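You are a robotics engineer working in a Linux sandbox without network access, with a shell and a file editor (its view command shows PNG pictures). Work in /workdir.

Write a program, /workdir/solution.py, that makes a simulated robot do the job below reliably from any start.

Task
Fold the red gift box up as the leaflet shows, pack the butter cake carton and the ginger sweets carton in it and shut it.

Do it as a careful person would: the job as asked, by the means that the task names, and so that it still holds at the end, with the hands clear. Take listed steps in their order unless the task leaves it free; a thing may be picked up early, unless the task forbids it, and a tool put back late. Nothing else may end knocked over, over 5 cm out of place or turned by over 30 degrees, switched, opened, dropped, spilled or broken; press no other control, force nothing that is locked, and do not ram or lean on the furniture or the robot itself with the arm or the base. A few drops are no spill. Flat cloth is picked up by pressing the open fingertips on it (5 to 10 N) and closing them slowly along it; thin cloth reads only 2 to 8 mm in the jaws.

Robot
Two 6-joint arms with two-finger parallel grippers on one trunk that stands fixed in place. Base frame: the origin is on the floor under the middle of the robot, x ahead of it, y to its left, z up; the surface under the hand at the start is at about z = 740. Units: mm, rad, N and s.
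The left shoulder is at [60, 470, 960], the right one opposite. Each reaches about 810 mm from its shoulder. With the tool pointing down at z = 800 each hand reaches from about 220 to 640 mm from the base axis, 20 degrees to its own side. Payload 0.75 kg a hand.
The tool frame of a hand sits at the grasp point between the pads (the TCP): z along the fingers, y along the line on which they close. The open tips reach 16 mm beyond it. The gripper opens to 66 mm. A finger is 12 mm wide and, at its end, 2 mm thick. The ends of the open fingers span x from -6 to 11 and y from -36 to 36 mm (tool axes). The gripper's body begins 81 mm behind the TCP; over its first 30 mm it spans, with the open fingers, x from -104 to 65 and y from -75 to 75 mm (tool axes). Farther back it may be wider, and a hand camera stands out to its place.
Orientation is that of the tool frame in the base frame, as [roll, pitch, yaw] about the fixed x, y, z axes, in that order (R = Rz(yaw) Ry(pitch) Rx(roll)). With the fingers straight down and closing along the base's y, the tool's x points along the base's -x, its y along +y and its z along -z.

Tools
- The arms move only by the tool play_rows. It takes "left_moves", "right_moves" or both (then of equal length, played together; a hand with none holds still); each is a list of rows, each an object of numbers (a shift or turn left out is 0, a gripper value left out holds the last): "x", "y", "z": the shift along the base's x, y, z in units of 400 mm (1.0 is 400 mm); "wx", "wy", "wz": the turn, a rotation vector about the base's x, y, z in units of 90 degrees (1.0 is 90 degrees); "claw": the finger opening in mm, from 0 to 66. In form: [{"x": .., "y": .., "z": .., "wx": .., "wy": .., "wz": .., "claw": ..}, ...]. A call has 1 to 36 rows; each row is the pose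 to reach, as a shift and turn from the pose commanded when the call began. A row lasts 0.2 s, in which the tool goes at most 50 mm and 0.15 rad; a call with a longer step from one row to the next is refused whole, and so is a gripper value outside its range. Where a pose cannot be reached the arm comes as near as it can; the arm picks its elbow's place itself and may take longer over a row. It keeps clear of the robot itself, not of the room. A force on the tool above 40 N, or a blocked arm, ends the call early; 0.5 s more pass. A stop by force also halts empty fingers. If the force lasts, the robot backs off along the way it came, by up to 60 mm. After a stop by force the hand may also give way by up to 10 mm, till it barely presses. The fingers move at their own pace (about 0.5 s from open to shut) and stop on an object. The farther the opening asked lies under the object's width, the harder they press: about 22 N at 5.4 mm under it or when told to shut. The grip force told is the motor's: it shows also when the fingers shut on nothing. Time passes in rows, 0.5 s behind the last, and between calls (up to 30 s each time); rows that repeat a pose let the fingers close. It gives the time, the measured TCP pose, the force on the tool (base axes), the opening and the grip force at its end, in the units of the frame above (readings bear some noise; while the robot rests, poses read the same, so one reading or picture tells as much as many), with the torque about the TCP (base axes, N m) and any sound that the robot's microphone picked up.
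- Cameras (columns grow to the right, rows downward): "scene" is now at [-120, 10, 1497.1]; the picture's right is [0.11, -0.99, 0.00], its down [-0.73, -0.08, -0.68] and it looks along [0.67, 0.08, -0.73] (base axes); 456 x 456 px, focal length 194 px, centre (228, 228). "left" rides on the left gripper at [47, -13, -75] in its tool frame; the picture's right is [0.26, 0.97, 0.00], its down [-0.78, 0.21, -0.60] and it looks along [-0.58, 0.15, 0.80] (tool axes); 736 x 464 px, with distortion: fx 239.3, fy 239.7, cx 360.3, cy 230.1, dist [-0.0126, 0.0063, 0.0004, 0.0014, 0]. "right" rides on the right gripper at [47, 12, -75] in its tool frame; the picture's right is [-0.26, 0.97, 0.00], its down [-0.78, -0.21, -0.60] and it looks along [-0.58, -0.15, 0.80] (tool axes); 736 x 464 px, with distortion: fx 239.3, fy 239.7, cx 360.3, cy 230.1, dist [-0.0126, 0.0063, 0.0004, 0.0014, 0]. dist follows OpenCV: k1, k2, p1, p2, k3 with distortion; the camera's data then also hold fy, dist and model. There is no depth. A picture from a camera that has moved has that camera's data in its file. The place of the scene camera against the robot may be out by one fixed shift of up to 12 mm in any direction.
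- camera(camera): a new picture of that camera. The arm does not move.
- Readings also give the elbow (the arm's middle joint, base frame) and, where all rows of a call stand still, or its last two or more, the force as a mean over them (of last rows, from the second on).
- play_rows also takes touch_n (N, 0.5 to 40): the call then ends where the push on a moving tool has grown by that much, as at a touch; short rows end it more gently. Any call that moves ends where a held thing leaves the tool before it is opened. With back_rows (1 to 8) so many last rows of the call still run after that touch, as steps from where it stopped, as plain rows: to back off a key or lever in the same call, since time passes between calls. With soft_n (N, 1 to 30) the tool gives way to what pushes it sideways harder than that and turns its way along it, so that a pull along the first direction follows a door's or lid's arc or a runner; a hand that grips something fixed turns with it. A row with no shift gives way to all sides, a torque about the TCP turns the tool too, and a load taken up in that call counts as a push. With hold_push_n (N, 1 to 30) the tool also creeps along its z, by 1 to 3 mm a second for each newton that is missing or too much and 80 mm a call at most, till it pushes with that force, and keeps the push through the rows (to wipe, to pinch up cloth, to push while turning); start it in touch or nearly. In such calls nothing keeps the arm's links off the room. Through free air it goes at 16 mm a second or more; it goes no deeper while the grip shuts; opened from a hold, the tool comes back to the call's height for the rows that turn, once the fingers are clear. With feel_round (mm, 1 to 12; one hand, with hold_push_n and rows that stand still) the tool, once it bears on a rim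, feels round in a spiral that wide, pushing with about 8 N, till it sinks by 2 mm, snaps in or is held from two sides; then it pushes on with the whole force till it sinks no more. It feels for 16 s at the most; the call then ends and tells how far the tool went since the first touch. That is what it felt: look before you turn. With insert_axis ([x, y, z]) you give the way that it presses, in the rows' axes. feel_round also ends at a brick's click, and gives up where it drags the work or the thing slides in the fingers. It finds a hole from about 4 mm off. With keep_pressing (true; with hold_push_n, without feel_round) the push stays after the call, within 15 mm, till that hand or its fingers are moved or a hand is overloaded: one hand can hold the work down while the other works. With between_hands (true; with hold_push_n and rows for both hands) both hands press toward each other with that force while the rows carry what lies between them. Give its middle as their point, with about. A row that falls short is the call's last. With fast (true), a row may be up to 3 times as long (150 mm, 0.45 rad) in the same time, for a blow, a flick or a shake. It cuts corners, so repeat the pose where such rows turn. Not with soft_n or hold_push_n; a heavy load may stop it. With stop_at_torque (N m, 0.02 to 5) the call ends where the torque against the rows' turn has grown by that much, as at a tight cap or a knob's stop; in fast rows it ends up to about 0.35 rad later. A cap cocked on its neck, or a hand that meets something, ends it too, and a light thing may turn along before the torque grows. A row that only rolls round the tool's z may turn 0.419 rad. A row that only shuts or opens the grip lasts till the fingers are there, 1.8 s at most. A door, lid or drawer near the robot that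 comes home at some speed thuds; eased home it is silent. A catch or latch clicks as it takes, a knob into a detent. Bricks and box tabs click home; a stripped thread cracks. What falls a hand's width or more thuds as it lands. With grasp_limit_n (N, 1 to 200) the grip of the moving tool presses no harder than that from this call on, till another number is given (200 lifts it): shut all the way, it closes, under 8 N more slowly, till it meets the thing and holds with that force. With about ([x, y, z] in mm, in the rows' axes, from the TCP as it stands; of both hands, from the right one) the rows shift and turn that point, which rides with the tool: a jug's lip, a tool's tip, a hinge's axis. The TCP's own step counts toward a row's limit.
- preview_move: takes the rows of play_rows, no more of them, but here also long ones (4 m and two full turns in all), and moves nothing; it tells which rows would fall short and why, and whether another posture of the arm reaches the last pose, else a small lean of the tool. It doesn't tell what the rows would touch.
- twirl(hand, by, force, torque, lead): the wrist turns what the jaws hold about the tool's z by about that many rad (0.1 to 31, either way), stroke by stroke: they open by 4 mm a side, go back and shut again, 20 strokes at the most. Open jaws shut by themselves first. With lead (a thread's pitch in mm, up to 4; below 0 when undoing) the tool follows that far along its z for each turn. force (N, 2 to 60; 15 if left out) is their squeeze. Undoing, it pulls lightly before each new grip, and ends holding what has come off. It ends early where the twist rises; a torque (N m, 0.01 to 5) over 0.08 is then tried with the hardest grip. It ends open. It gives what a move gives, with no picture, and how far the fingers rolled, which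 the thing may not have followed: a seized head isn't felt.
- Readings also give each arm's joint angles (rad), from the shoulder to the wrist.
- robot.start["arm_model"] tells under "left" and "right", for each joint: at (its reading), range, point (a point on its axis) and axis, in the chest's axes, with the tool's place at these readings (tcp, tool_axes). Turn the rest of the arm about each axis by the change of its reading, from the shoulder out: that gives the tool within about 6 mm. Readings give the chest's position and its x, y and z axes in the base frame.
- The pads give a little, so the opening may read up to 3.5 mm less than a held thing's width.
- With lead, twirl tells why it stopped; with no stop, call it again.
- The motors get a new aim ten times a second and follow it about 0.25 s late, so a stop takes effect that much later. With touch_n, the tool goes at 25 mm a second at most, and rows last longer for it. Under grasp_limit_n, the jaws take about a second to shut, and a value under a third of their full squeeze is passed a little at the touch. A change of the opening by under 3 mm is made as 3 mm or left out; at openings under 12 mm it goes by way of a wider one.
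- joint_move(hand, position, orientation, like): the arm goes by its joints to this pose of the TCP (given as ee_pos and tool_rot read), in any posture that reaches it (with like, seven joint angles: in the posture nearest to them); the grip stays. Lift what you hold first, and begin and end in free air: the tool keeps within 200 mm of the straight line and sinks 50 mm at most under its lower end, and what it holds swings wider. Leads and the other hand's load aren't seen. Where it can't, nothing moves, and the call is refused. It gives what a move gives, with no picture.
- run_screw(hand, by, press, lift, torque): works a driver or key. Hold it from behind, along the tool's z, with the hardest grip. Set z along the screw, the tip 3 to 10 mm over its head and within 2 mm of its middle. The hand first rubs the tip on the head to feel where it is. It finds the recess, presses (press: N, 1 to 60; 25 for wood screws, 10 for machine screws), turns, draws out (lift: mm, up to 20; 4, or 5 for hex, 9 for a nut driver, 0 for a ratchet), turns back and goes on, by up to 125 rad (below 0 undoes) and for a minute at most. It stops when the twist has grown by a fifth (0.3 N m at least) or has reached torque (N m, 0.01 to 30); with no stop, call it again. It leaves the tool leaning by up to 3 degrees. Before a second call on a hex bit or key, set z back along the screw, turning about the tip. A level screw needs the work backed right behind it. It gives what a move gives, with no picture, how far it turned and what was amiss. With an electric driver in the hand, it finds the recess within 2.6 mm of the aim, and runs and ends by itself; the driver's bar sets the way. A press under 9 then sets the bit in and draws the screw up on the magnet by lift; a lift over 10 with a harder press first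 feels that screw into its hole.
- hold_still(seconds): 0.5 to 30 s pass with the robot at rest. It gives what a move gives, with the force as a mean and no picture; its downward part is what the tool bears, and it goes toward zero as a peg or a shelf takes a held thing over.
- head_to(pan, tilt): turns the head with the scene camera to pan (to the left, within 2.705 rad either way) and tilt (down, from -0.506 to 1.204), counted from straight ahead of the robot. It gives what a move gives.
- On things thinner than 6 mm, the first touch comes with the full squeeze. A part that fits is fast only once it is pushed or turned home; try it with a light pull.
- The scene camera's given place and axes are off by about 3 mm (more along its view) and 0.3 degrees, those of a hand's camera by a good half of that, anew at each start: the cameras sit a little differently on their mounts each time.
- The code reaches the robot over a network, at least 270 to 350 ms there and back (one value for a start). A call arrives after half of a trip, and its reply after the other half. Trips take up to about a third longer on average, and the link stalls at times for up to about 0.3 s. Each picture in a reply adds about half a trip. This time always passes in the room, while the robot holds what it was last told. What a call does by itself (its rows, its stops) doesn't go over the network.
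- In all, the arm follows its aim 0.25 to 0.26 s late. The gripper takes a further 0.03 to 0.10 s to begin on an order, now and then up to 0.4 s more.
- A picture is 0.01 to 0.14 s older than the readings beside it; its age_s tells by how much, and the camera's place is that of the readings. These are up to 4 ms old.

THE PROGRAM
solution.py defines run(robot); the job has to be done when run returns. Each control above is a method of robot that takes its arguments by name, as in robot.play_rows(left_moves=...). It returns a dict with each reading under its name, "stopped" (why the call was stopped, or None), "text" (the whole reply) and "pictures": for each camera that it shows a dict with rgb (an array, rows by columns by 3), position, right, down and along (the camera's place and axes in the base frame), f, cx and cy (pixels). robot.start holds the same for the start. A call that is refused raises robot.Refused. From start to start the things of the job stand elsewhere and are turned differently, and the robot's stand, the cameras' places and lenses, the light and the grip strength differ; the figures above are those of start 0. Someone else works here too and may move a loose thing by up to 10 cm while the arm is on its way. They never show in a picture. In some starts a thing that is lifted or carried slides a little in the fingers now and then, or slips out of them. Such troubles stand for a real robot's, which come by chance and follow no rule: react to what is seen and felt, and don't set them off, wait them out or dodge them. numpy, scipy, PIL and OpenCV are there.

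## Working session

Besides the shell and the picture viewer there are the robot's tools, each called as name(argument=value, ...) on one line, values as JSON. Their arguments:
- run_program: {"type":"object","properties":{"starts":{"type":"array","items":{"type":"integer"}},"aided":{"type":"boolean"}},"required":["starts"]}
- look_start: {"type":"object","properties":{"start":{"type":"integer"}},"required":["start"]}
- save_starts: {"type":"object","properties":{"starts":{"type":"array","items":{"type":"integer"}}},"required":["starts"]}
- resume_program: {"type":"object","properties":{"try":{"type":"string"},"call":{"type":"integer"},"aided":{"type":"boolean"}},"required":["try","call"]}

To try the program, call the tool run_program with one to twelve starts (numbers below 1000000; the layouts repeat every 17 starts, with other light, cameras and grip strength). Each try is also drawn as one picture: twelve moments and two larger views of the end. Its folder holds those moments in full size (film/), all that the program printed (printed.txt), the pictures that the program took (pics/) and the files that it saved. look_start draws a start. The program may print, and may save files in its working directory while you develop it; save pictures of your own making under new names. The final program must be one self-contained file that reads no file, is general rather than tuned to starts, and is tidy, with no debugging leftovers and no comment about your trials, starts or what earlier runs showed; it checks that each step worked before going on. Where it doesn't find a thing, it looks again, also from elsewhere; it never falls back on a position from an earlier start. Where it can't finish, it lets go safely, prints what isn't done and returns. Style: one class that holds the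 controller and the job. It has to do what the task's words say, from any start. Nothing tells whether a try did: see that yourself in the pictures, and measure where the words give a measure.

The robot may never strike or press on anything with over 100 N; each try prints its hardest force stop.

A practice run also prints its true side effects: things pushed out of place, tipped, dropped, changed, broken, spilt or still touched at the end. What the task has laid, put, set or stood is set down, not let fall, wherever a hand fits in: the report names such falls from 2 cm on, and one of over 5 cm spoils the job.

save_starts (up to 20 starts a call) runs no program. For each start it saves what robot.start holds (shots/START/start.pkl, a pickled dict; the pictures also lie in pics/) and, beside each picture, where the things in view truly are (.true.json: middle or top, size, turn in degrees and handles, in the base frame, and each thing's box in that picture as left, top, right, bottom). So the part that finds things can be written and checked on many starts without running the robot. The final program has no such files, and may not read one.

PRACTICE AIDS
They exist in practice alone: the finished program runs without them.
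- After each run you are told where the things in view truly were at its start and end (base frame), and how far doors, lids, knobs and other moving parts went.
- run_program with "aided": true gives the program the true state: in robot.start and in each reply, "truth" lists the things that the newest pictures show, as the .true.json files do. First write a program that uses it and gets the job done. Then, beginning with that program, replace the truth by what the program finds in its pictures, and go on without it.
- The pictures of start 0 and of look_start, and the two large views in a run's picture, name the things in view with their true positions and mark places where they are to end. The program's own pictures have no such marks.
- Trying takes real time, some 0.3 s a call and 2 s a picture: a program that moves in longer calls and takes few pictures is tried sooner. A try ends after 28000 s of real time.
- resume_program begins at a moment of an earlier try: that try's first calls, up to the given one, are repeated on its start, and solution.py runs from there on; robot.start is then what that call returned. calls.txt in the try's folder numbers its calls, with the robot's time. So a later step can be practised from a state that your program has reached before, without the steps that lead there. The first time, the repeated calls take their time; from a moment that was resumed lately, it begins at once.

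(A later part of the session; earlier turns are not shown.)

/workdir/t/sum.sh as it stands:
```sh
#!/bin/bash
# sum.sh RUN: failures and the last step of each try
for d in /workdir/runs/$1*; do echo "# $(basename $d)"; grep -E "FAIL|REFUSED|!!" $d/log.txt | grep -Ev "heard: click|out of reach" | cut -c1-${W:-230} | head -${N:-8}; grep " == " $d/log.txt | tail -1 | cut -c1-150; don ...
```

run_program(starts=[103,107,108,109,110,111,113,115,117], aided=true)

```text
start 103: the program ran to its end; ended at 1121 s after 561 calls; force stops 1, the hardest at 40 N; side effects: none; picture: runs/076_start103/film.png
truly, at the start (base frame, mm): red gift box middle [352.0, 19.0, 741.0], turned -60.0 degrees; butter cake carton middle [434.0, 337.0, 750.0], turned -26.0 degrees; red gift box inside top [355.0, 21.0, 743.0], turned -60.0 degrees; ginger sweets carton middle [429.0, -320.0, 749.0], turned 123.0 degrees; red gift box left outer wall middle [289.0, 127.0, 741.0], turned to -0.0 degrees (shut 90.0, open 0.0); red gift box left back ear middle [369.0, 162.0, 741.0], turned to 0.0 degrees (shut 90.0, open 0.0); red gift box left wall top middle [271.0, 157.0, 741.0], turned to 0.0 degrees (shut 90.0, open 0.0); red gift box left inner wall middle [254.0, 187.0, 741.0], turned to 0.0 degrees (shut 90.0, open 0.0); red gift box left front ear middle [219.0, 75.0, 741.0], turned to -0.0 degrees (shut 90.0, open 0.0); red gift box back wall middle [428.0, 64.0, 741.0], turned to -0.0 degrees (shut 90.0, open 0.0); red gift box right front ear middle [335.0, -124.0, 741.0], turned to -0.0 degrees (shut 90.0, open 0.0); red gift box left lid wing middle [450.0, 198.0, 741.0], turned to 0.0 degrees (shut 90.0, open 0.0); red gift box right outer wall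 middle [415.0, -89.0, 741.0], turned to -0.0 degrees (shut 90.0, open 0.0); red gift box right wall top middle [432.0, -119.0, 741.0], turned to 0.0 degrees (shut 90.0, open 0.0); red gift box front wall middle [276.0, -25.0, 741.0], turned to 0.0 degrees (shut 90.0, open 0.0); red gift box lid middle [503.0, 107.0, 741.0], turned to -0.0 degrees (shut 90.0, open 0.0)
truly, at the end (base frame, mm): red gift box left wall top middle [360.0, 94.0, 804.0], turned to 93.2 degrees (shut 90.0, open 0.0); red gift box right wall top middle [365.0, -86.0, 804.0], turned to 93.1 degrees (shut 90.0, open 0.0); red gift box left outer wall middle [360.0, 98.0, 773.0], turned to 89.6 degrees (shut 90.0, open 0.0); red gift box left inner wall middle [360.0, 91.0, 773.0], turned to 86.1 degrees (shut 90.0, open 0.0); red gift box left lid wing middle [361.0, 85.0, 779.0], turned to 92.6 degrees (shut 90.0, open 0.0); red gift box right outer wall middle [365.0, -89.0, 773.0], turned to 89.6 degrees (shut 90.0, open 0.0); red gift box right inner wall middle [365.0, -82.0, 773.0], turned to 86.3 degrees (shut 90.0, open 0.0); red gift box right lid wing middle [365.0, -77.0, 779.0], turned to 92.8 degrees (shut 90.0, open 0.0); green toddler t-shirt middle [400.0, 569.0, 762.0], its own corners (two of the hem, then the upper outer ends) [[445.0, 514.0, 756.0], [414.0, 516.0, 741.0], [428.0, 573.0, 741.0], [296.0, 516.0, 741.0]], the middle of its top edge [384.0, 604.0, 744.0], 23% lying open; red gift box lid middle [362.0, 4.0, 802.0], turned to 91.2 degrees (shut 90.0, open 0.0); red gift box back wall middle [418.0, 6.0, 773.0], turned to 91.2 degrees (shut 90.0, open 0.0); red gift box front wall middle [305.0, 3.0, 773.0], turned to 89.2 degrees (shut 90.0, open 0.0)
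truly, parts that move: red gift box left outer wall turns from 90 (shut) to 0 (open) degrees: -0 at the start, -0 to 92.8 on the way, 89.6 at the end; red gift box left back ear turns from 90 (shut) to 0 (open) degrees: 0 at the start, -22.9 to 169.5 on the way, 89.9 at the end; red gift box left wall top turns from 90 (shut) to 0 (open) degrees: 0 at the start, 0 to 98.1 on the way, 93.2 at the end; red gift box left inner wall turns from 90 (shut) to 0 (open) degrees: 0 at the start, 0 to 107.8 on the way, 86.1 at the end; red gift box left front ear turns from 90 (shut) to 0 (open) degrees: -0 at the start, -22.7 to 172 on the way, 89.5 at the end; red gift box back wall turns from 90 (shut) to 0 (open) degrees: -0 at the start, -0 to 141.6 on the way, 91.2 at the end; red gift box right front ear turns from 90 (shut) to 0 (open) degrees: -0 at the start, -8.4 to 172 on the way, 89.5 at the end; red gift box left lid wing turns from 90 (shut) to 0 (open) degrees: 0 at the start, 0 to 172 on the way, 92.6 at the end
Could not fold the left outer wall up: a move was stopped: stopped in row 3 (right hand): the force on the tool passed its limit at 40 N (the readings are from after the stop); the commanded pose is now the measured one
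The box is folded, packed and shut.

start 107: the program ran to its end; ended at 1065 s after 557 calls; force stops 1, the hardest at 40 N; side effects: none; picture: runs/076_start107/film.png
truly, at the start (base frame, mm): red gift box middle [288.0, -14.0, 741.0], turned -106.0 degrees; butter cake carton middle [342.0, 309.0, 750.0], turned 174.0 degrees; red gift box inside top [292.0, -15.0, 743.0], turned -106.0 degrees; ginger sweets carton middle [324.0, -329.0, 749.0], turned 7.0 degrees; red gift box left wall top middle [332.0, 140.0, 741.0], turned to 0.0 degrees (shut 90.0, open 0.0); red gift box left inner wall middle [342.0, 173.0, 741.0], turned to 0.0 degrees (shut 90.0, open 0.0); red gift box left outer wall middle [323.0, 106.0, 741.0], turned to -0.0 degrees (shut 90.0, open 0.0); red gift box left front ear middle [237.0, 121.0, 741.0], turned to -0.0 degrees (shut 90.0, open 0.0); red gift box left back ear middle [403.0, 73.0, 741.0], turned to 0.0 degrees (shut 90.0, open 0.0); red gift box front wall middle [204.0, 10.0, 741.0], turned to 0.0 degrees (shut 90.0, open 0.0); red gift box back wall middle [373.0, -38.0, 741.0], turned to -0.0 degrees (shut 90.0, open 0.0); red gift box left lid wing middle [485.0, 39.0, 741.0], turned to 0.0 degrees (shut 90.0, open 0.0); red gift box right back ear middle [340.0, -148.0, 741.0], turned to 0.0 degrees (shut 90.0, open 0.0); red gift box right wall top middle [244.0, -167.0, 741.0], turned to 0.0 degrees (shut 90.0, open 0.0); red gift box right outer wall middle [254.0, -134.0, 741.0], turned to -0.0 degrees (shut 90.0, open 0.0); red gift box right inner wall middle [235.0, -200.0, 741.0], turned to 0.0 degrees (shut 90.0, open 0.0)
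truly, at the end (base frame, mm): red gift box right wall top middle [371.0, -94.0, 804.0], turned to 93.0 degrees (shut 90.0, open 0.0); red gift box left wall top middle [368.0, 86.0, 804.0], turned to 93.3 degrees (shut 90.0, open 0.0); red gift box right outer wall middle [371.0, -98.0, 773.0], turned to 89.6 degrees (shut 90.0, open 0.0); red gift box left outer wall middle [368.0, 90.0, 773.0], turned to 89.6 degrees (shut 90.0, open 0.0); red gift box right inner wall middle [371.0, -90.0, 773.0], turned to 86.3 degrees (shut 90.0, open 0.0); red gift box right lid wing middle [372.0, -85.0, 779.0], turned to 91.8 degrees (shut 90.0, open 0.0); red gift box left inner wall middle [368.0, 82.0, 773.0], turned to 86.1 degrees (shut 90.0, open 0.0); red gift box left lid wing middle [370.0, 77.0, 779.0], turned to 92.1 degrees (shut 90.0, open 0.0); green toddler t-shirt middle [350.0, 519.0, 762.0], its own corners (two of the hem, then the upper outer ends) [[395.0, 464.0, 756.0], [363.0, 466.0, 741.0], [378.0, 523.0, 741.0], [246.0, 466.0, 741.0]], the middle of its top edge [334.0, 554.0, 744.0], 23% lying open; red gift box lid middle [370.0, -4.0, 802.0], turned to 91.5 degrees (shut 90.0, open 0.0); red gift box back wall middle [426.0, -3.0, 773.0], turned to 90.9 degrees (shut 90.0, open 0.0); red gift box front wall middle [313.0, -5.0, 773.0], turned to 89.3 degrees (shut 90.0, open 0.0); gift box leaflet middle [709.0, -77.0, 873.0], turned -110.0 degrees
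truly, parts that move: red gift box left wall top turns from 90 (shut) to 0 (open) degrees: 0 at the start, 0 to 94.8 on the way, 93.3 at the end; red gift box left inner wall turns from 90 (shut) to 0 (open) degrees: 0 at the start, 0 to 111.7 on the way, 86.1 at the end; red gift box left outer wall turns from 90 (shut) to 0 (open) degrees: -0 at the start, -0 to 93.3 on the way, 89.6 at the end; red gift box left front ear turns from 90 (shut) to 0 (open) degrees: -0 at the start, -23.1 to 172 on the way, 89.5 at the end; red gift box left back ear turns from 90 (shut) to 0 (open) degrees: 0 at the start, -22.7 to 172 on the way, 90.3 at the end; red gift box front wall turns from 90 (shut) to 0 (open) degrees: 0 at the start, 0 to 141.9 on the way, 89.3 at the end; red gift box back wall turns from 90 (shut) to 0 (open) degrees: -0 at the start, -0 to 142.4 on the way, 90.9 at the end; red gift box left lid wing turns from 90 (shut) to 0 (open) degrees: 0 at the start, -0.8 to 172 on the way, 92.1 at the end
Could not pack the ginger sweets carton: a move was stopped: stopped in row 3 (right hand): the force on the tool passed its limit at 40 N (the readings are from after the stop); the commanded pose is now the measured one
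The box is folded, packed and shut.

start 108: the program ran to its end; ended at 1136 s after 585 calls; force stops 1, the hardest at 40 N; side effects: none; picture: runs/076_start108/film.png
truly, at the start (base frame, mm): red gift box middle [350.0, 44.0, 741.0], turned -107.0 degrees; butter cake carton middle [395.0, 365.0, 750.0], turned 6.0 degrees; red gift box inside top [354.0, 43.0, 743.0], turned -107.0 degrees; ginger sweets carton middle [413.0, -289.0, 749.0], turned -33.0 degrees; red gift box left wall top middle [396.0, 197.0, 741.0], turned to 0.0 degrees (shut 90.0, open 0.0); red gift box left inner wall middle [406.0, 230.0, 741.0], turned to 0.0 degrees (shut 90.0, open 0.0); red gift box left outer wall middle [386.0, 164.0, 741.0], turned to -0.0 degrees (shut 90.0, open 0.0); red gift box left front ear middle [300.0, 179.0, 741.0], turned to -0.0 degrees (shut 90.0, open 0.0); red gift box right outer wall middle [315.0, -76.0, 741.0], turned to -0.0 degrees (shut 90.0, open 0.0); red gift box right wall top middle [305.0, -109.0, 741.0], turned to 0.0 degrees (shut 90.0, open 0.0); red gift box right front ear middle [235.0, -42.0, 741.0], turned to -0.0 degrees (shut 90.0, open 0.0); red gift box right inner wall middle [295.0, -142.0, 741.0], turned to 0.0 degrees (shut 90.0, open 0.0); red gift box left back ear middle [466.0, 129.0, 741.0], turned to 0.0 degrees (shut 90.0, open 0.0); red gift box right back ear middle [401.0, -91.0, 741.0], turned to 0.0 degrees (shut 90.0, open 0.0); red gift box front wall middle [266.0, 69.0, 741.0], turned to 0.0 degrees (shut 90.0, open 0.0); red gift box back wall middle [435.0, 19.0, 741.0], turned to -0.0 degrees (shut 90.0, open 0.0)
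truly, at the end (base frame, mm): red gift box right wall top middle [378.0, -101.0, 804.0], turned to 93.0 degrees (shut 90.0, open 0.0); red gift box left wall top middle [398.0, 78.0, 804.0], turned to 93.5 degrees (shut 90.0, open 0.0); red gift box right outer wall middle [377.0, -104.0, 773.0], turned to 89.6 degrees (shut 90.0, open 0.0); red gift box right inner wall middle [378.0, -97.0, 773.0], turned to 86.3 degrees (shut 90.0, open 0.0); red gift box right lid wing middle [380.0, -92.0, 779.0], turned to 91.6 degrees (shut 90.0, open 0.0); red gift box left outer wall middle [399.0, 81.0, 773.0], turned to 89.6 degrees (shut 90.0, open 0.0); red gift box left inner wall middle [398.0, 74.0, 773.0], turned to 85.9 degrees (shut 90.0, open 0.0); red gift box left lid wing middle [398.0, 69.0, 779.0], turned to 92.4 degrees (shut 90.0, open 0.0); red gift box lid middle [388.0, -12.0, 802.0], turned to 91.3 degrees (shut 90.0, open 0.0); green toddler t-shirt middle [400.0, 569.0, 762.0], its own corners (two of the hem, then the upper outer ends) [[445.0, 514.0, 756.0], [414.0, 516.0, 741.0], [428.0, 573.0, 741.0], [296.0, 516.0, 741.0]], the middle of its top edge [384.0, 604.0, 744.0], 23% lying open; red gift box back wall middle [444.0, -18.0, 773.0], turned to 91.1 degrees (shut 90.0, open 0.0); red gift box front wall middle [332.0, -5.0, 773.0], turned to 89.3 degrees (shut 90.0, open 0.0)
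truly, parts that move: red gift box left wall top turns from 90 (shut) to 0 (open) degrees: 0 at the start, 0 to 96.5 on the way, 93.5 at the end; red gift box left inner wall turns from 90 (shut) to 0 (open) degrees: 0 at the start, 0 to 109.6 on the way, 85.9 at the end; red gift box left outer wall turns from 90 (shut) to 0 (open) degrees: -0 at the start, -0 to 93.1 on the way, 89.6 at the end; red gift box left front ear turns from 90 (shut) to 0 (open) degrees: -0 at the start, -22.5 to 172 on the way, 89.5 at the end; red gift box right outer wall turns from 90 (shut) to 0 (open) degrees: -0 at the start, -0.1 to 91.7 on the way, 89.6 at the end; red gift box right wall top turns from 90 (shut) to 0 (open) degrees: 0 at the start, 0 to 99.8 on the way, 93 at the end; red gift box right front ear turns from 90 (shut) to 0 (open) degrees: -0 at the start, -7.7 to 172 on the way, 89.5 at the end; red gift box right inner wall turns from 90 (shut) to 0 (open) degrees: 0 at the start, -0.1 to 110.4 on the way, 86.3 at the end
Could not pack the butter cake carton: a move was stopped: stopped in row 5 (left hand): the force on the tool passed its limit at 40 N (the readings are from after the stop); the commanded pose is now the measured one
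The box is folded, packed and shut.

start 109: the program ran to its end; ended at 1004 s after 524 calls; force stops 0; side effects: none; picture: runs/076_start109/film.png
truly, at the start (base frame, mm): red gift box middle [339.0, 1.0, 741.0], turned -92.0 degrees; butter cake carton middle [371.0, 411.0, 750.0], turned -48.0 degrees; red gift box inside top [343.0, 1.0, 743.0], turned -92.0 degrees; ginger sweets carton middle [403.0, -257.0, 749.0], turned -180.0 degrees; red gift box right wall top middle [333.0, -158.0, 741.0], turned to 0.0 degrees (shut 90.0, open 0.0); red gift box right inner wall middle [331.0, -193.0, 741.0], turned to 0.0 degrees (shut 90.0, open 0.0); red gift box right back ear middle [421.0, -117.0, 741.0], turned to 0.0 degrees (shut 90.0, open 0.0); red gift box right outer wall middle [334.0, -124.0, 741.0], turned to -0.0 degrees (shut 90.0, open 0.0); red gift box right lid wing middle [510.0, -111.0, 741.0], turned to 0.0 degrees (shut 90.0, open 0.0); red gift box right front ear middle [248.0, -110.0, 741.0], turned to -0.0 degrees (shut 90.0, open 0.0); red gift box back wall middle [427.0, -2.0, 741.0], turned to -0.0 degrees (shut 90.0, open 0.0); red gift box lid middle [513.0, -5.0, 741.0], turned to -0.0 degrees (shut 90.0, open 0.0); red gift box front wall middle [251.0, 5.0, 741.0], turned to 0.0 degrees (shut 90.0, open 0.0); red gift box left inner wall middle [346.0, 195.0, 741.0], turned to 0.0 degrees (shut 90.0, open 0.0); red gift box left wall top middle [345.0, 161.0, 741.0], turned to 0.0 degrees (shut 90.0, open 0.0); red gift box left outer wall middle [344.0, 126.0, 741.0], turned to -0.0 degrees (shut 90.0, open 0.0)
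truly, at the end (base frame, mm): red gift box right wall top middle [369.0, -95.0, 804.0], turned to 93.1 degrees (shut 90.0, open 0.0); red gift box left wall top middle [355.0, 85.0, 804.0], turned to 93.0 degrees (shut 90.0, open 0.0); red gift box right outer wall middle [369.0, -99.0, 773.0], turned to 89.6 degrees (shut 90.0, open 0.0); red gift box left outer wall middle [355.0, 88.0, 773.0], turned to 89.6 degrees (shut 90.0, open 0.0); red gift box right inner wall middle [368.0, -91.0, 773.0], turned to 86.3 degrees (shut 90.0, open 0.0); red gift box right lid wing middle [369.0, -86.0, 779.0], turned to 91.3 degrees (shut 90.0, open 0.0); red gift box left inner wall middle [356.0, 81.0, 773.0], turned to 86.3 degrees (shut 90.0, open 0.0); red gift box left lid wing middle [357.0, 76.0, 779.0], turned to 91.8 degrees (shut 90.0, open 0.0); red gift box lid middle [362.0, -5.0, 802.0], turned to 91.2 degrees (shut 90.0, open 0.0); red gift box back wall middle [418.0, -1.0, 773.0], turned to 91.2 degrees (shut 90.0, open 0.0); red gift box front wall middle [305.0, -10.0, 773.0], turned to 89.2 degrees (shut 90.0, open 0.0); green toddler t-shirt middle [400.0, 619.0, 762.0], its own corners (two of the hem, then the upper outer ends) [[445.0, 564.0, 756.0], [414.0, 566.0, 741.0], [429.0, 623.0, 741.0], [296.0, 566.0, 741.0]], the middle of its top edge [384.0, 654.0, 744.0], 23% lying open
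truly, parts that move: red gift box right wall top turns from 90 (shut) to 0 (open) degrees: 0 at the start, 0 to 98.9 on the way, 93.1 at the end; red gift box right inner wall turns from 90 (shut) to 0 (open) degrees: 0 at the start, 0 to 110.1 on the way, 86.3 at the end; red gift box right back ear turns from 90 (shut) to 0 (open) degrees: 0 at the start, -7.5 to 164.8 on the way, 90 at the end; red gift box right outer wall turns from 90 (shut) to 0 (open) degrees: -0 at the start, -0 to 94.2 on the way, 89.6 at the end; red gift box right lid wing turns from 90 (shut) to 0 (open) degrees: 0 at the start, -7.8 to 172 on the way, 91.3 at the end; red gift box right front ear turns from 90 (shut) to 0 (open) degrees: -0 at the start, -8.2 to 172 on the way, 89.5 at the end; red gift box back wall turns from 90 (shut) to 0 (open) degrees: -0 at the start, -0 to 141.6 on the way, 91.2 at the end; red gift box lid turns from 90 (shut) to 0 (open) degrees: -0 at the start, -13.2 to 91.2 on the way, 91.2 at the end
The box is folded, packed and shut.

start 110: the program ran to its end; ended at 1051 s after 540 calls; force stops 0; side effects: none; picture: runs/076_start110/film.png
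truly, at the start (base frame, mm): red gift box middle [386.0, -148.0, 741.0], turned -121.0 degrees; butter cake carton middle [440.0, 222.0, 750.0], turned -87.0 degrees; red gift box inside top [390.0, -150.0, 743.0], turned -121.0 degrees; ginger sweets carton middle [439.0, -461.0, 749.0], turned 50.0 degrees; red gift box left front ear middle [371.0, -5.0, 741.0], turned to -0.0 degrees (shut 90.0, open 0.0); red gift box left outer wall middle [450.0, -41.0, 741.0], turned to -0.0 degrees (shut 90.0, open 0.0); red gift box left wall top middle [468.0, -11.0, 741.0], turned to 0.0 degrees (shut 90.0, open 0.0); red gift box front wall middle [311.0, -103.0, 741.0], turned to 0.0 degrees (shut 90.0, open 0.0); red gift box left inner wall middle [486.0, 19.0, 741.0], turned to 0.0 degrees (shut 90.0, open 0.0); red gift box left back ear middle [520.0, -94.0, 741.0], turned to 0.0 degrees (shut 90.0, open 0.0); red gift box back wall middle [462.0, -193.0, 741.0], turned to -0.0 degrees (shut 90.0, open 0.0); red gift box right front ear middle [253.0, -202.0, 741.0], turned to -0.0 degrees (shut 90.0, open 0.0); red gift box right back ear middle [401.0, -291.0, 741.0], turned to 0.0 degrees (shut 90.0, open 0.0); red gift box right lid wing middle [482.0, -328.0, 741.0], turned to 0.0 degrees (shut 90.0, open 0.0); red gift box right inner wall middle [286.0, -314.0, 741.0], turned to 0.0 degrees (shut 90.0, open 0.0); red gift box right wall top middle [304.0, -285.0, 741.0], turned to 0.0 degrees (shut 90.0, open 0.0)
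truly, at the end (base frame, mm): red gift box right wall top middle [373.0, -92.0, 804.0], turned to 93.0 degrees (shut 90.0, open 0.0); red gift box left wall top middle [364.0, 88.0, 804.0], turned to 93.3 degrees (shut 90.0, open 0.0); green toddler t-shirt middle [400.0, 469.0, 762.0], its own corners (two of the hem, then the upper outer ends) [[445.0, 414.0, 756.0], [413.0, 416.0, 741.0], [428.0, 473.0, 741.0], [296.0, 416.0, 741.0]], the middle of its top edge [384.0, 504.0, 744.0], 23% lying open; red gift box left outer wall middle [364.0, 91.0, 773.0], turned to 89.6 degrees (shut 90.0, open 0.0); red gift box right outer wall middle [373.0, -96.0, 773.0], turned to 89.6 degrees (shut 90.0, open 0.0); red gift box left lid wing middle [366.0, 79.0, 779.0], turned to 90.8 degrees (shut 90.0, open 0.0); red gift box left inner wall middle [365.0, 84.0, 773.0], turned to 86.0 degrees (shut 90.0, open 0.0); red gift box right inner wall middle [373.0, -89.0, 773.0], turned to 86.3 degrees (shut 90.0, open 0.0); red gift box right lid wing middle [373.0, -83.0, 779.0], turned to 92.0 degrees (shut 90.0, open 0.0); red gift box lid middle [369.0, -2.0, 802.0], turned to 91.2 degrees (shut 90.0, open 0.0); red gift box back wall middle [424.0, 0.0, 773.0], turned to 91.2 degrees (shut 90.0, open 0.0); red gift box front wall middle [312.0, -5.0, 773.0], turned to 89.2 degrees (shut 90.0, open 0.0)
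truly, parts that move: red gift box left front ear turns from 90 (shut) to 0 (open) degrees: -0 at the start, -23.3 to 172 on the way, 89.5 at the end; red gift box left outer wall turns from 90 (shut) to 0 (open) degrees: -0 at the start, -0 to 91.9 on the way, 89.6 at the end; red gift box left wall top turns from 90 (shut) to 0 (open) degrees: 0 at the start, 0 to 98.7 on the way, 93.3 at the end; red gift box front wall turns from 90 (shut) to 0 (open) degrees: 0 at the start, 0 to 142.3 on the way, 89.2 at the end; red gift box left inner wall turns from 90 (shut) to 0 (open) degrees: 0 at the start, 0 to 109.7 on the way, 86 at the end; red gift box left back ear turns from 90 (shut) to 0 (open) degrees: 0 at the start, -23 to 169.7 on the way, 90.4 at the end; red gift box back wall turns from 90 (shut) to 0 (open) degrees: -0 at the start, -0 to 141.8 on the way, 91.2 at the end; red gift box right front ear turns from 90 (shut) to 0 (open) degrees: -0 at the start, -8.2 to 172 on the way, 89.5 at the end
The box is folded, packed and shut.

start 111: the program ran to its end; ended at 1037 s after 532 calls; force stops 0; side effects: none; picture: runs/076_start111/film.png
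truly, at the start (base frame, mm): red gift box middle [332.0, 75.0, 741.0], turned -63.0 degrees; butter cake carton middle [365.0, 372.0, 750.0], turned -27.0 degrees; red gift box inside top [336.0, 76.0, 743.0], turned -63.0 degrees; ginger sweets carton middle [412.0, -259.0, 749.0], turned 118.0 degrees; red gift box left back ear middle [358.0, 216.0, 741.0], turned to 0.0 degrees (shut 90.0, open 0.0); red gift box left lid wing middle [441.0, 247.0, 741.0], turned to 0.0 degrees (shut 90.0, open 0.0); red gift box right front ear middle [307.0, -67.0, 741.0], turned to -0.0 degrees (shut 90.0, open 0.0); red gift box right wall top middle [404.0, -68.0, 741.0], turned to 0.0 degrees (shut 90.0, open 0.0); red gift box right outer wall middle [388.0, -37.0, 741.0], turned to -0.0 degrees (shut 90.0, open 0.0); red gift box right inner wall middle [420.0, -99.0, 741.0], turned to 0.0 degrees (shut 90.0, open 0.0); red gift box left inner wall middle [245.0, 248.0, 741.0], turned to 0.0 degrees (shut 90.0, open 0.0); red gift box left wall top middle [261.0, 218.0, 741.0], turned to 0.0 degrees (shut 90.0, open 0.0); red gift box left outer wall middle [276.0, 186.0, 741.0], turned to -0.0 degrees (shut 90.0, open 0.0); red gift box right back ear middle [461.0, 11.0, 741.0], turned to 0.0 degrees (shut 90.0, open 0.0); red gift box front wall middle [254.0, 35.0, 741.0], turned to 0.0 degrees (shut 90.0, open 0.0); red gift box back wall middle [411.0, 114.0, 741.0], turned to -0.0 degrees (shut 90.0, open 0.0)
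truly, at the end (base frame, mm): red gift box left wall top middle [360.0, 97.0, 804.0], turned to 93.7 degrees (shut 90.0, open 0.0); red gift box right wall top middle [369.0, -83.0, 804.0], turned to 93.1 degrees (shut 90.0, open 0.0); red gift box left outer wall middle [360.0, 100.0, 773.0], turned to 89.6 degrees (shut 90.0, open 0.0); red gift box left inner wall middle [360.0, 93.0, 773.0], turned to 85.7 degrees (shut 90.0, open 0.0); red gift box left lid wing middle [362.0, 88.0, 779.0], turned to 92.6 degrees (shut 90.0, open 0.0); red gift box right outer wall middle [369.0, -86.0, 773.0], turned to 89.6 degrees (shut 90.0, open 0.0); red gift box right inner wall middle [369.0, -79.0, 773.0], turned to 86.3 degrees (shut 90.0, open 0.0); red gift box right lid wing middle [370.0, -74.0, 779.0], turned to 91.5 degrees (shut 90.0, open 0.0); red gift box lid middle [365.0, 7.0, 802.0], turned to 91.5 degrees (shut 90.0, open 0.0); red gift box back wall middle [420.0, 10.0, 773.0], turned to 90.9 degrees (shut 90.0, open 0.0); red gift box front wall middle [308.0, 4.0, 773.0], turned to 89.3 degrees (shut 90.0, open 0.0); green toddler t-shirt middle [399.0, 620.0, 762.0], its own corners (two of the hem, then the upper outer ends) [[445.0, 564.0, 756.0], [413.0, 567.0, 741.0], [428.0, 623.0, 741.0], [296.0, 566.0, 741.0]], the middle of its top edge [384.0, 654.0, 744.0], 23% lying open
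truly, parts that move: red gift box left back ear turns from 90 (shut) to 0 (open) degrees: 0 at the start, -23.1 to 170.8 on the way, 90.4 at the end; red gift box left lid wing turns from 90 (shut) to 0 (open) degrees: 0 at the start, -0.1 to 172 on the way, 92.6 at the end; red gift box right front ear turns from 90 (shut) to 0 (open) degrees: -0 at the start, -7 to 172 on the way, 89.5 at the end; red gift box right wall top turns from 90 (shut) to 0 (open) degrees: 0 at the start, 0 to 98.1 on the way, 93.1 at the end; red gift box right outer wall turns from 90 (shut) to 0 (open) degrees: -0 at the start, -0 to 91.3 on the way, 89.6 at the end; red gift box right inner wall turns from 90 (shut) to 0 (open) degrees: 0 at the start, -0.1 to 109.4 on the way, 86.3 at the end; red gift box left inner wall turns from 90 (shut) to 0 (open) degrees: 0 at the start, 0 to 109.3 on the way, 85.7 at the end; red gift box left wall top turns from 90 (shut) to 0 (open) degrees: 0 at the start, 0 to 98.4 on the way, 93.7 at the end
The box is folded, packed and shut.

start 113: the program ran to its end; ended at 1268 s after 652 calls; force stops 3, the hardest at 40 N; side effects: none; picture: runs/076_start113/film.png
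truly, at the start (base frame, mm): red gift box middle [329.0, 129.0, 741.0], turned -79.0 degrees; butter cake carton middle [376.0, 364.0, 750.0], turned -45.0 degrees; red gift box inside top [333.0, 130.0, 743.0], turned -79.0 degrees; ginger sweets carton middle [375.0, -202.0, 749.0], turned 49.0 degrees; red gift box right front ear middle [266.0, 0.0, 741.0], turned to -0.0 degrees (shut 90.0, open 0.0); red gift box right outer wall middle [353.0, 6.0, 741.0], turned to -0.0 degrees (shut 90.0, open 0.0); red gift box right wall top middle [360.0, -28.0, 741.0], turned to 0.0 degrees (shut 90.0, open 0.0); red gift box right inner wall middle [366.0, -61.0, 741.0], turned to 0.0 degrees (shut 90.0, open 0.0); red gift box front wall middle [243.0, 112.0, 741.0], turned to 0.0 degrees (shut 90.0, open 0.0); red gift box left back ear middle [393.0, 258.0, 741.0], turned to 0.0 degrees (shut 90.0, open 0.0); red gift box left inner wall middle [292.0, 320.0, 741.0], turned to 0.0 degrees (shut 90.0, open 0.0); red gift box left lid wing middle [481.0, 266.0, 741.0], turned to 0.0 degrees (shut 90.0, open 0.0); red gift box left wall top middle [299.0, 286.0, 741.0], turned to 0.0 degrees (shut 90.0, open 0.0); red gift box right back ear middle [436.0, 33.0, 741.0], turned to 0.0 degrees (shut 90.0, open 0.0); red gift box left outer wall middle [306.0, 252.0, 741.0], turned to -0.0 degrees (shut 90.0, open 0.0); red gift box back wall middle [416.0, 146.0, 741.0], turned to -0.0 degrees (shut 90.0, open 0.0)
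truly, at the end (base frame, mm): red gift box left wall top middle [378.0, 91.0, 804.0], turned to 93.1 degrees (shut 90.0, open 0.0); red gift box right wall top middle [379.0, -89.0, 804.0], turned to 93.1 degrees (shut 90.0, open 0.0); red gift box left outer wall middle [378.0, 95.0, 773.0], turned to 89.6 degrees (shut 90.0, open 0.0); red gift box right outer wall middle [379.0, -92.0, 773.0], turned to 89.6 degrees (shut 90.0, open 0.0); red gift box left inner wall middle [378.0, 87.0, 773.0], turned to 86.2 degrees (shut 90.0, open 0.0); red gift box left lid wing middle [379.0, 82.0, 779.0], turned to 91.5 degrees (shut 90.0, open 0.0); red gift box right inner wall middle [379.0, -85.0, 773.0], turned to 86.3 degrees (shut 90.0, open 0.0); red gift box right lid wing middle [380.0, -80.0, 779.0], turned to 92.5 degrees (shut 90.0, open 0.0); red gift box lid middle [379.0, 1.0, 802.0], turned to 91.2 degrees (shut 90.0, open 0.0); red gift box back wall middle [434.0, 1.0, 773.0], turned to 91.2 degrees (shut 90.0, open 0.0); red gift box front wall middle [322.0, 1.0, 773.0], turned to 89.2 degrees (shut 90.0, open 0.0); green toddler t-shirt middle [350.0, 669.0, 762.0], its own corners (two of the hem, then the upper outer ends) [[395.0, 614.0, 756.0], [364.0, 616.0, 741.0], [379.0, 673.0, 741.0], [246.0, 616.0, 741.0]], the middle of its top edge [334.0, 704.0, 744.0], 23% lying open; gift box leaflet middle [723.0, 78.0, 873.0], turned -101.0 degrees
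truly, parts that move: red gift box right front ear turns from 90 (shut) to 0 (open) degrees: -0 at the start, -7.5 to 172 on the way, 89.5 at the end; red gift box right outer wall turns from 90 (shut) to 0 (open) degrees: -0 at the start, -0 to 91.4 on the way, 89.6 at the end; red gift box right wall top turns from 90 (shut) to 0 (open) degrees: 0 at the start, 0 to 98.1 on the way, 93.1 at the end; red gift box right inner wall turns from 90 (shut) to 0 (open) degrees: 0 at the start, -0.1 to 108.4 on the way, 86.3 at the end; red gift box front wall turns from 90 (shut) to 0 (open) degrees: 0 at the start, 0 to 142 on the way, 89.2 at the end; red gift box left back ear turns from 90 (shut) to 0 (open) degrees: 0 at the start, -22.6 to 168 on the way, 90 at the end; red gift box left inner wall turns from 90 (shut) to 0 (open) degrees: 0 at the start, 0 to 109.8 on the way, 86.2 at the end; red gift box left lid wing turns from 90 (shut) to 0 (open) degrees: 0 at the start, -0.3 to 172 on the way, 91.5 at the end
Could not lock the left inner wall: a move was stopped: stopped in row 12 (left hand): the force on the tool passed its limit at 40 N (the readings are from after the stop); the commanded pose is now the measured one
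Could not lock the left inner wall: a move was stopped: stopped in row 12 (left hand): the force on the tool passed its limit at 40 N (the readings are from after the stop); the commanded pose is now the measured one
Could not pack the butter cake carton: a move was stopped: stopped in row 5 (left hand): the force on the tool passed its limit at 40 N (the readings are from after the stop); the commanded pose is now the measured one
The box is folded, packed and shut.

start 115: the program ran to its end; ended at 1068 s after 554 calls; force stops 0; side effects: none; picture: runs/076_start115/film.png
truly, at the start (base frame, mm): red gift box middle [343.0, -113.0, 741.0], turned -90.0 degrees; butter cake carton middle [332.0, 299.0, 750.0], turned 35.0 degrees; red gift box inside top [347.0, -113.0, 743.0], turned -90.0 degrees; ginger sweets carton middle [343.0, -403.0, 749.0], turned 156.0 degrees; red gift box left front ear middle [255.0, 1.0, 741.0], turned to -0.0 degrees (shut 90.0, open 0.0); red gift box left wall top middle [342.0, 47.0, 741.0], turned to 0.0 degrees (shut 90.0, open 0.0); red gift box left outer wall middle [342.0, 12.0, 741.0], turned to -0.0 degrees (shut 90.0, open 0.0); red gift box left inner wall middle [342.0, 81.0, 741.0], turned to 0.0 degrees (shut 90.0, open 0.0); red gift box right outer wall middle [343.0, -238.0, 741.0], turned to -0.0 degrees (shut 90.0, open 0.0); red gift box right wall top middle [344.0, -273.0, 741.0], turned to 0.0 degrees (shut 90.0, open 0.0); red gift box right back ear middle [430.0, -228.0, 741.0], turned to 0.0 degrees (shut 90.0, open 0.0); red gift box right inner wall middle [344.0, -307.0, 741.0], turned to 0.0 degrees (shut 90.0, open 0.0); red gift box left back ear middle [429.0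, 2.0, 741.0], turned to 0.0 degrees (shut 90.0, open 0.0); red gift box front wall middle [255.0, -114.0, 741.0], turned to 0.0 degrees (shut 90.0, open 0.0); red gift box right front ear middle [257.0, -229.0, 741.0], turned to -0.0 degrees (shut 90.0, open 0.0); red gift box back wall middle [431.0, -113.0, 741.0], turned to -0.0 degrees (shut 90.0, open 0.0)
truly, at the end (base frame, mm): red gift box right wall top middle [368.0, -90.0, 804.0], turned to 93.0 degrees (shut 90.0, open 0.0); red gift box left wall top middle [354.0, 89.0, 804.0], turned to 93.2 degrees (shut 90.0, open 0.0); red gift box right outer wall middle [368.0, -94.0, 773.0], turned to 89.6 degrees (shut 90.0, open 0.0); red gift box left outer wall middle [354.0, 93.0, 773.0], turned to 89.6 degrees (shut 90.0, open 0.0); red gift box right inner wall middle [368.0, -87.0, 773.0], turned to 86.3 degrees (shut 90.0, open 0.0); red gift box right lid wing middle [368.0, -82.0, 779.0], turned to 91.1 degrees (shut 90.0, open 0.0); red gift box left inner wall middle [354.0, 86.0, 773.0], turned to 86.1 degrees (shut 90.0, open 0.0); red gift box left lid wing middle [355.0, 81.0, 779.0], turned to 91.4 degrees (shut 90.0, open 0.0); green toddler t-shirt middle [350.0, 519.0, 762.0], its own corners (two of the hem, then the upper outer ends) [[395.0, 464.0, 756.0], [363.0, 466.0, 741.0], [378.0, 523.0, 741.0], [246.0, 466.0, 741.0]], the middle of its top edge [334.0, 554.0, 744.0], 23% lying open; red gift box lid middle [361.0, -1.0, 802.0], turned to 91.2 degrees (shut 90.0, open 0.0); red gift box back wall middle [416.0, 4.0, 773.0], turned to 91.2 degrees (shut 90.0, open 0.0); red gift box front wall middle [304.0, -5.0, 773.0], turned to 89.2 degrees (shut 90.0, open 0.0)
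truly, parts that move: red gift box left front ear turns from 90 (shut) to 0 (open) degrees: -0 at the start, -22.5 to 172 on the way, 89.5 at the end; red gift box left wall top turns from 90 (shut) to 0 (open) degrees: 0 at the start, 0 to 98.2 on the way, 93.2 at the end; red gift box left outer wall turns from 90 (shut) to 0 (open) degrees: -0 at the start, -0 to 92 on the way, 89.6 at the end; red gift box left inner wall turns from 90 (shut) to 0 (open) degrees: 0 at the start, 0 to 111.1 on the way, 86.1 at the end; red gift box right outer wall turns from 90 (shut) to 0 (open) degrees: -0 at the start, -0.1 to 92.8 on the way, 89.6 at the end; red gift box right wall top turns from 90 (shut) to 0 (open) degrees: 0 at the start, 0 to 99 on the way, 93 at the end; red gift box right back ear turns from 90 (shut) to 0 (open) degrees: 0 at the start, -6.9 to 163.2 on the way, 90 at the end; red gift box right inner wall turns from 90 (shut) to 0 (open) degrees: 0 at the start, -0.1 to 110.9 on the way, 86.3 at the end
Could not get the butter cake carton out of the way: a move was stopped: stopped in row 1 (left hand): the held thing left the tool; the commanded pose is now the measured one
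The box is folded, packed and shut.

start 117: the program ran to its end; ended at 1055 s after 548 calls; force stops 0; side effects: none; picture: runs/076_start117/film.png
truly, at the start (base frame, mm): red gift box middle [379.0, -38.0, 741.0], turned -114.0 degrees; butter cake carton middle [383.0, 286.0, 750.0], turned 1.0 degrees; red gift box inside top [383.0, -40.0, 743.0], turned -114.0 degrees; ginger sweets carton middle [417.0, -279.0, 749.0], turned 87.0 degrees; red gift box left front ear middle [347.0, 102.0, 741.0], turned to -0.0 degrees (shut 90.0, open 0.0); red gift box left outer wall middle [430.0, 76.0, 741.0], turned to -0.0 degrees (shut 90.0, open 0.0); red gift box left wall top middle [444.0, 108.0, 741.0], turned to 0.0 degrees (shut 90.0, open 0.0); red gift box right outer wall middle [328.0, -152.0, 741.0], turned to -0.0 degrees (shut 90.0, open 0.0); red gift box right wall top middle [314.0, -184.0, 741.0], turned to 0.0 degrees (shut 90.0, open 0.0); red gift box left inner wall middle [458.0, 139.0, 741.0], turned to 0.0 degrees (shut 90.0, open 0.0); red gift box front wall middle [299.0, -2.0, 741.0], turned to 0.0 degrees (shut 90.0, open 0.0); red gift box right front ear middle [253.0, -108.0, 741.0], turned to -0.0 degrees (shut 90.0, open 0.0); red gift box right inner wall middle [300.0, -215.0, 741.0], turned to 0.0 degrees (shut 90.0, open 0.0); red gift box right back ear middle [412.0, -178.0, 741.0], turned to 0.0 degrees (shut 90.0, open 0.0); red gift box back wall middle [460.0, -74.0, 741.0], turned to -0.0 degrees (shut 90.0, open 0.0); red gift box left back ear middle [505.0, 32.0, 741.0], turned to 0.0 degrees (shut 90.0, open 0.0)
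truly, at the end (base frame, mm): red gift box left wall top middle [357.0, 92.0, 804.0], turned to 93.3 degrees (shut 90.0, open 0.0); red gift box right wall top middle [371.0, -88.0, 804.0], turned to 93.0 degrees (shut 90.0, open 0.0); red gift box left outer wall middle [356.0, 96.0, 773.0], turned to 89.6 degrees (shut 90.0, open 0.0); red gift box left inner wall middle [357.0, 89.0, 773.0], turned to 86.0 degrees (shut 90.0, open 0.0); red gift box left lid wing middle [358.0, 83.0, 779.0], turned to 92.5 degrees (shut 90.0, open 0.0); red gift box right outer wall middle [371.0, -91.0, 773.0], turned to 89.6 degrees (shut 90.0, open 0.0); red gift box right inner wall middle [371.0, -84.0, 773.0], turned to 86.4 degrees (shut 90.0, open 0.0); red gift box right lid wing middle [371.0, -79.0, 779.0], turned to 91.5 degrees (shut 90.0, open 0.0); red gift box lid middle [364.0, 2.0, 802.0], turned to 91.5 degrees (shut 90.0, open 0.0); green toddler t-shirt middle [400.0, 569.0, 762.0], its own corners (two of the hem, then the upper outer ends) [[445.0, 514.0, 756.0], [414.0, 516.0, 741.0], [428.0, 573.0, 741.0], [296.0, 516.0, 741.0]], the middle of its top edge [384.0, 604.0, 744.0], 23% lying open; red gift box back wall middle [420.0, 7.0, 773.0], turned to 90.9 degrees (shut 90.0, open 0.0); red gift box front wall middle [307.0, -2.0, 773.0], turned to 89.3 degrees (shut 90.0, open 0.0)
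truly, parts that move: red gift box left front ear turns from 90 (shut) to 0 (open) degrees: -0 at the start, -23.1 to 172 on the way, 89.5 at the end; red gift box left outer wall turns from 90 (shut) to 0 (open) degrees: -0 at the start, -0 to 92.1 on the way, 89.6 at the end; red gift box left wall top turns from 90 (shut) to 0 (open) degrees: 0 at the start, 0 to 98 on the way, 93.3 at the end; red gift box right outer wall turns from 90 (shut) to 0 (open) degrees: -0 at the start, -0.1 to 91.1 on the way, 89.6 at the end; red gift box right wall top turns from 90 (shut) to 0 (open) degrees: 0 at the start, 0 to 98.3 on the way, 93 at the end; red gift box left inner wall turns from 90 (shut) to 0 (open) degrees: 0 at the start, 0 to 110.4 on the way, 86 at the end; red gift box front wall turns from 90 (shut) to 0 (open) degrees: 0 at the start, 0 to 142.6 on the way, 89.3 at the end; red gift box right front ear turns from 90 (shut) to 0 (open) degrees: -0 at the start, -9.6 to 172 on the way, 89.5 at the end
The box is folded, packed and shut.
```

```bash
cd /workdir && mkdir -p keep && cat src/[a-z]_*.py > keep/v076.py && W=170 t/sum.sh 076 | grep -v "held thing left" ; grep -h "== pack\|LOOK" runs/076*/log.txt | cut -c1-150
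```

```text
# 076_start103
334 !! play_rows ['stopped in row 3 (right hand): the force on the tool passed its limit at 40 N (the readings are from after the stop); the commande']
334 == FAIL RuntimeError('a move was stopped: stopped in row 3 (right hand): the force on the tool passed its limit at 40 N (the readings are from after the stop) @stand_
561 == shut the lid 1119 lt=93 li=86 lw=93 rt=93 ri=86 rw=93 x=362 y=4 yaw=-88
# 076_start107
441 !! play_rows ['stopped in row 3 (right hand): the force on the tool passed its limit at 40 N (the readings are from after the stop); the commande']
441 == FAIL RuntimeError('a move was stopped: stopped in row 3 (right hand): the force on the tool passed its limit at 40 N (the readings are from after the stop) @pack/p
557 == shut the lid 1063 lt=93 li=86 rt=93 ri=86 x=370 y=-4 yaw=-89
# 076_start108
437 !! play_rows ['stopped in row 5 (left hand): the force on the tool passed its limit at 40 N (the readings are from after the stop); the commanded']
437 == FAIL RuntimeError('a move was stopped: stopped in row 5 (left hand): the force on the tool passed its limit at 40 N (the readings are from after the stop); @pack/g
585 == shut the lid 1134 lt=94 li=86 rt=93 ri=86 x=388 y=-12 yaw=-97
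# 076_start109
524 == shut the lid 1002 lt=93 li=86 rt=93 ri=86 x=362 y=-5 yaw=-86
# 076_start110
540 == shut the lid 1049 lt=93 li=86 rt=93 ri=86 x=369 yaw=-87
# 076_start111
532 == shut the lid 1035 lt=94 li=86 lw=93 rt=93 ri=86 x=364 y=7 yaw=-87
# 076_start113
381 == FAIL RuntimeError('a move was stopped: stopped in row 12 (left hand): the force on the tool passed its limit at 40 N (the readings are from after the stop) @roll_s
411 !! play_rows ['stopped in row 12 (left hand): the force on the tool passed its limit at 40 N (the readings are from after the stop); the commande']
411 == FAIL RuntimeError('a move was stopped: stopped in row 12 (left hand): the force on the tool passed its limit at 40 N (the readings are from after the stop) @roll_s
505 !! play_rows ['stopped in row 5 (left hand): the force on the tool passed its limit at 40 N (the readings are from after the stop); the commanded']
505 == FAIL RuntimeError('a move was stopped: stopped in row 5 (left hand): the force on the tool passed its limit at 40 N (the readings are from after the stop); @pack/g
652 == shut the lid 1266 lt=93 li=86 rt=93 ri=86 x=379 yaw=-90
# 076_start115
554 == shut the lid 1066 lt=93 li=86 rt=93 ri=86 x=361 yaw=-86
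# 076_start117
548 == shut the lid 1054 lt=93 li=86 rt=93 ri=86 x=364 yaw=-85
109 LOOK off {'x': -3}
253 LOOK off {'lbe': 13}
394 LOOK off {'lt': 12}
401 LOOK off {'lt': 8}
425 LOOK off {'rt': 12}
433 LOOK off {'rt': 8}
454 == pack the butter cake carton 907 L=-3 lt=94 li=86 rt=94 ri=86 x=367 y=4 yaw=-88 [372,3,753],-87,0
461 LOOK off {'y': -3}
465 LOOK off {'y': -4}
482 == pack the ginger sweets carton 958 L=-3 lt=94 li=86 rt=93 ri=86 x=368 y=3 yaw=-88 [371,5,772],93,0
493 LOOK off {'y': -3}
504 LOOK off {'rw': 11}
529 LOOK off {'lw': 11}
364 LOOK off {'lt': 13}
371 LOOK off {'lt': 10, 'li': -10}
395 LOOK off {'rt': 20}
403 LOOK off {'y': 3}
424 == pack the butter cake carton 818 L=-4 lt=94 li=86 rt=94 ri=86 x=369 y=-5 yaw=-89 [375,-9,753],92,0
478 == pack the ginger sweets carton 908 L=-4 lt=94 li=86 rt=93 ri=86 x=370 y=-6 yaw=-89 [375,-1,772],91,0
501 LOOK off {'rw': 12}
526 LOOK off {'lw': 12}
336 LOOK off {'y': 3}
414 LOOK off {'rt': 23}
477 == pack the butter cake carton 930 L=-4 lt=94 li=86 rt=94 ri=86 x=387 y=-13 yaw=-97 [390,-18,753],-97,0
506 == pack the ginger sweets carton 980 L=-4 lt=94 li=86 rt=93 ri=86 x=387 y=-13 yaw=-97 [393,-10,772],-97,0
530 LOOK off {'rw': 12}
553 LOOK off {'lw': 11}
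227 LOOK off {'lbe': 13}
356 LOOK off {'lt': 11}
388 LOOK off {'rt': 12}
417 == pack the butter cake carton 798 L=-3 lt=93 li=86 rt=94 ri=86 x=363 y=-6 yaw=-87 [369,-10,753],-87,0
424 LOOK off {'y': -3}
445 == pack the ginger sweets carton 847 L=-3 lt=94 li=86 rt=93 ri=86 x=364 y=-6 yaw=-87 [367,-6,772],-87,0
467 LOOK off {'rw': 13}
242 LOOK off {'lbe': 12}
300 LOOK off {'y': -3}
308 LOOK off {'y': -3}
403 LOOK off {'rt': 22}
411 LOOK off {'y': 3}
415 LOOK off {'y': 3}
432 == pack the butter cake carton 846 lt=94 li=86 rt=94 ri=86 x=370 yaw=-88 [375,-3,753],-88,0
460 == pack the ginger sweets carton 893 lt=94 li=86 rt=93 ri=86 x=371 yaw=-88 [375,3,772],92,0
483 LOOK off {'rw': 12}
508 LOOK off {'lw': 13}
79 LOOK off {'x': -3}
82 LOOK off {'x': -3}
92 LOOK off {'x': -3}
98 LOOK off {'x': -3}
107 LOOK off {'x': -3}
111 LOOK off {'x': -3}
124 LOOK off {'x': -3}
151 LOOK off {'x': -3}
197 LOOK off {'x': -3}
201 LOOK off {'x': -3}
222 LOOK off {'x': -3}
225 LOOK off {'x': -3}
236 LOOK off {'lbe': 11, 'x': -3}
243 LOOK off {'x': -3}
247 LOOK off {'x': -4}
258 LOOK off {'x': -4}
262 LOOK off {'x': -3}
265 LOOK off {'x': -3}
278 LOOK off {'x': -4}
282 LOOK off {'x': -4}
285 LOOK off {'x': -3}
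294 LOOK off {'x': -4}
302 LOOK off {'x': -3}
315 LOOK off {'x': -3}
327 LOOK off {'x': -3}
345 LOOK off {'y': -3}
365 LOOK off {'lt': 12, 'ro': 8}
372 LOOK off {'lt': 9, 'ro': 9}
376 LOOK off {'ro': 9}
396 LOOK off {'rt': 13}
425 == pack the butter cake carton 833 lt=95 li=85 rt=94 ri=86 x=364 y=5 yaw=-88 [369,2,753],-88,0
436 LOOK off {'y': -3}
453 == pack the ginger sweets carton 883 lt=94 li=85 rt=93 ri=86 x=365 y=5 yaw=-87 [369,8,772],93,0
464 LOOK off {'y': -3}
476 LOOK off {'rw': 12, 'y': -3}
501 LOOK off {'lw': 11}
390 LOOK off {'li': -9, 'ro': 9}
394 LOOK off {'li': -9, 'ro': 9}
398 LOOK off {'li': -9, 'ro': 9}
420 LOOK off {'lt': -15, 'li': 27, 'ro': 9}
424 LOOK off {'lt': -15, 'li': 27, 'ro': 9}
428 LOOK off {'lt': -15, 'li': 27, 'ro': 9}
453 LOOK off {'ro': 8}
461 LOOK off {'ro': 8}
465 LOOK off {'ro': 8}
482 LOOK off {'rt': 17}
490 LOOK off {'rt': 9, 'ri': -8}
545 == pack the butter cake carton 1065 L=-3 lt=93 li=86 rt=94 ri=86 x=385 yaw=-91 [389,-4,753],-91,0
573 == pack the ginger sweets carton 1113 L=-3 lt=94 li=86 rt=93 ri=86 x=386 yaw=-91 [390,2,772],89,0
596 LOOK off {'rw': 11}
387 LOOK off {'lt': 10}
418 LOOK off {'y': -3}
447 == pack the butter cake carton 861 lt=94 li=86 rt=94 ri=86 x=365 yaw=-87 [367,-1,753],93,0
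454 LOOK off {'y': -3}
475 == pack the ginger sweets carton 912 lt=94 li=86 rt=93 ri=86 x=365 yaw=-87 [370,3,772],-86,0
522 LOOK off {'lw': 13}
382 LOOK off {'lt': -18, 'ro': 9}
389 LOOK off {'ro': 9}
393 LOOK off {'ro': 9}
442 == pack the butter cake carton 853 L=-3 lt=94 li=86 rt=94 ri=86 x=369 yaw=-87 [374,-1,753],-86,0
470 == pack the ginger sweets carton 902 L=-3 lt=94 li=86 rt=93 ri=86 x=370 yaw=-87 [372,6,772],93,0
517 LOOK off {'lw': 11}
```

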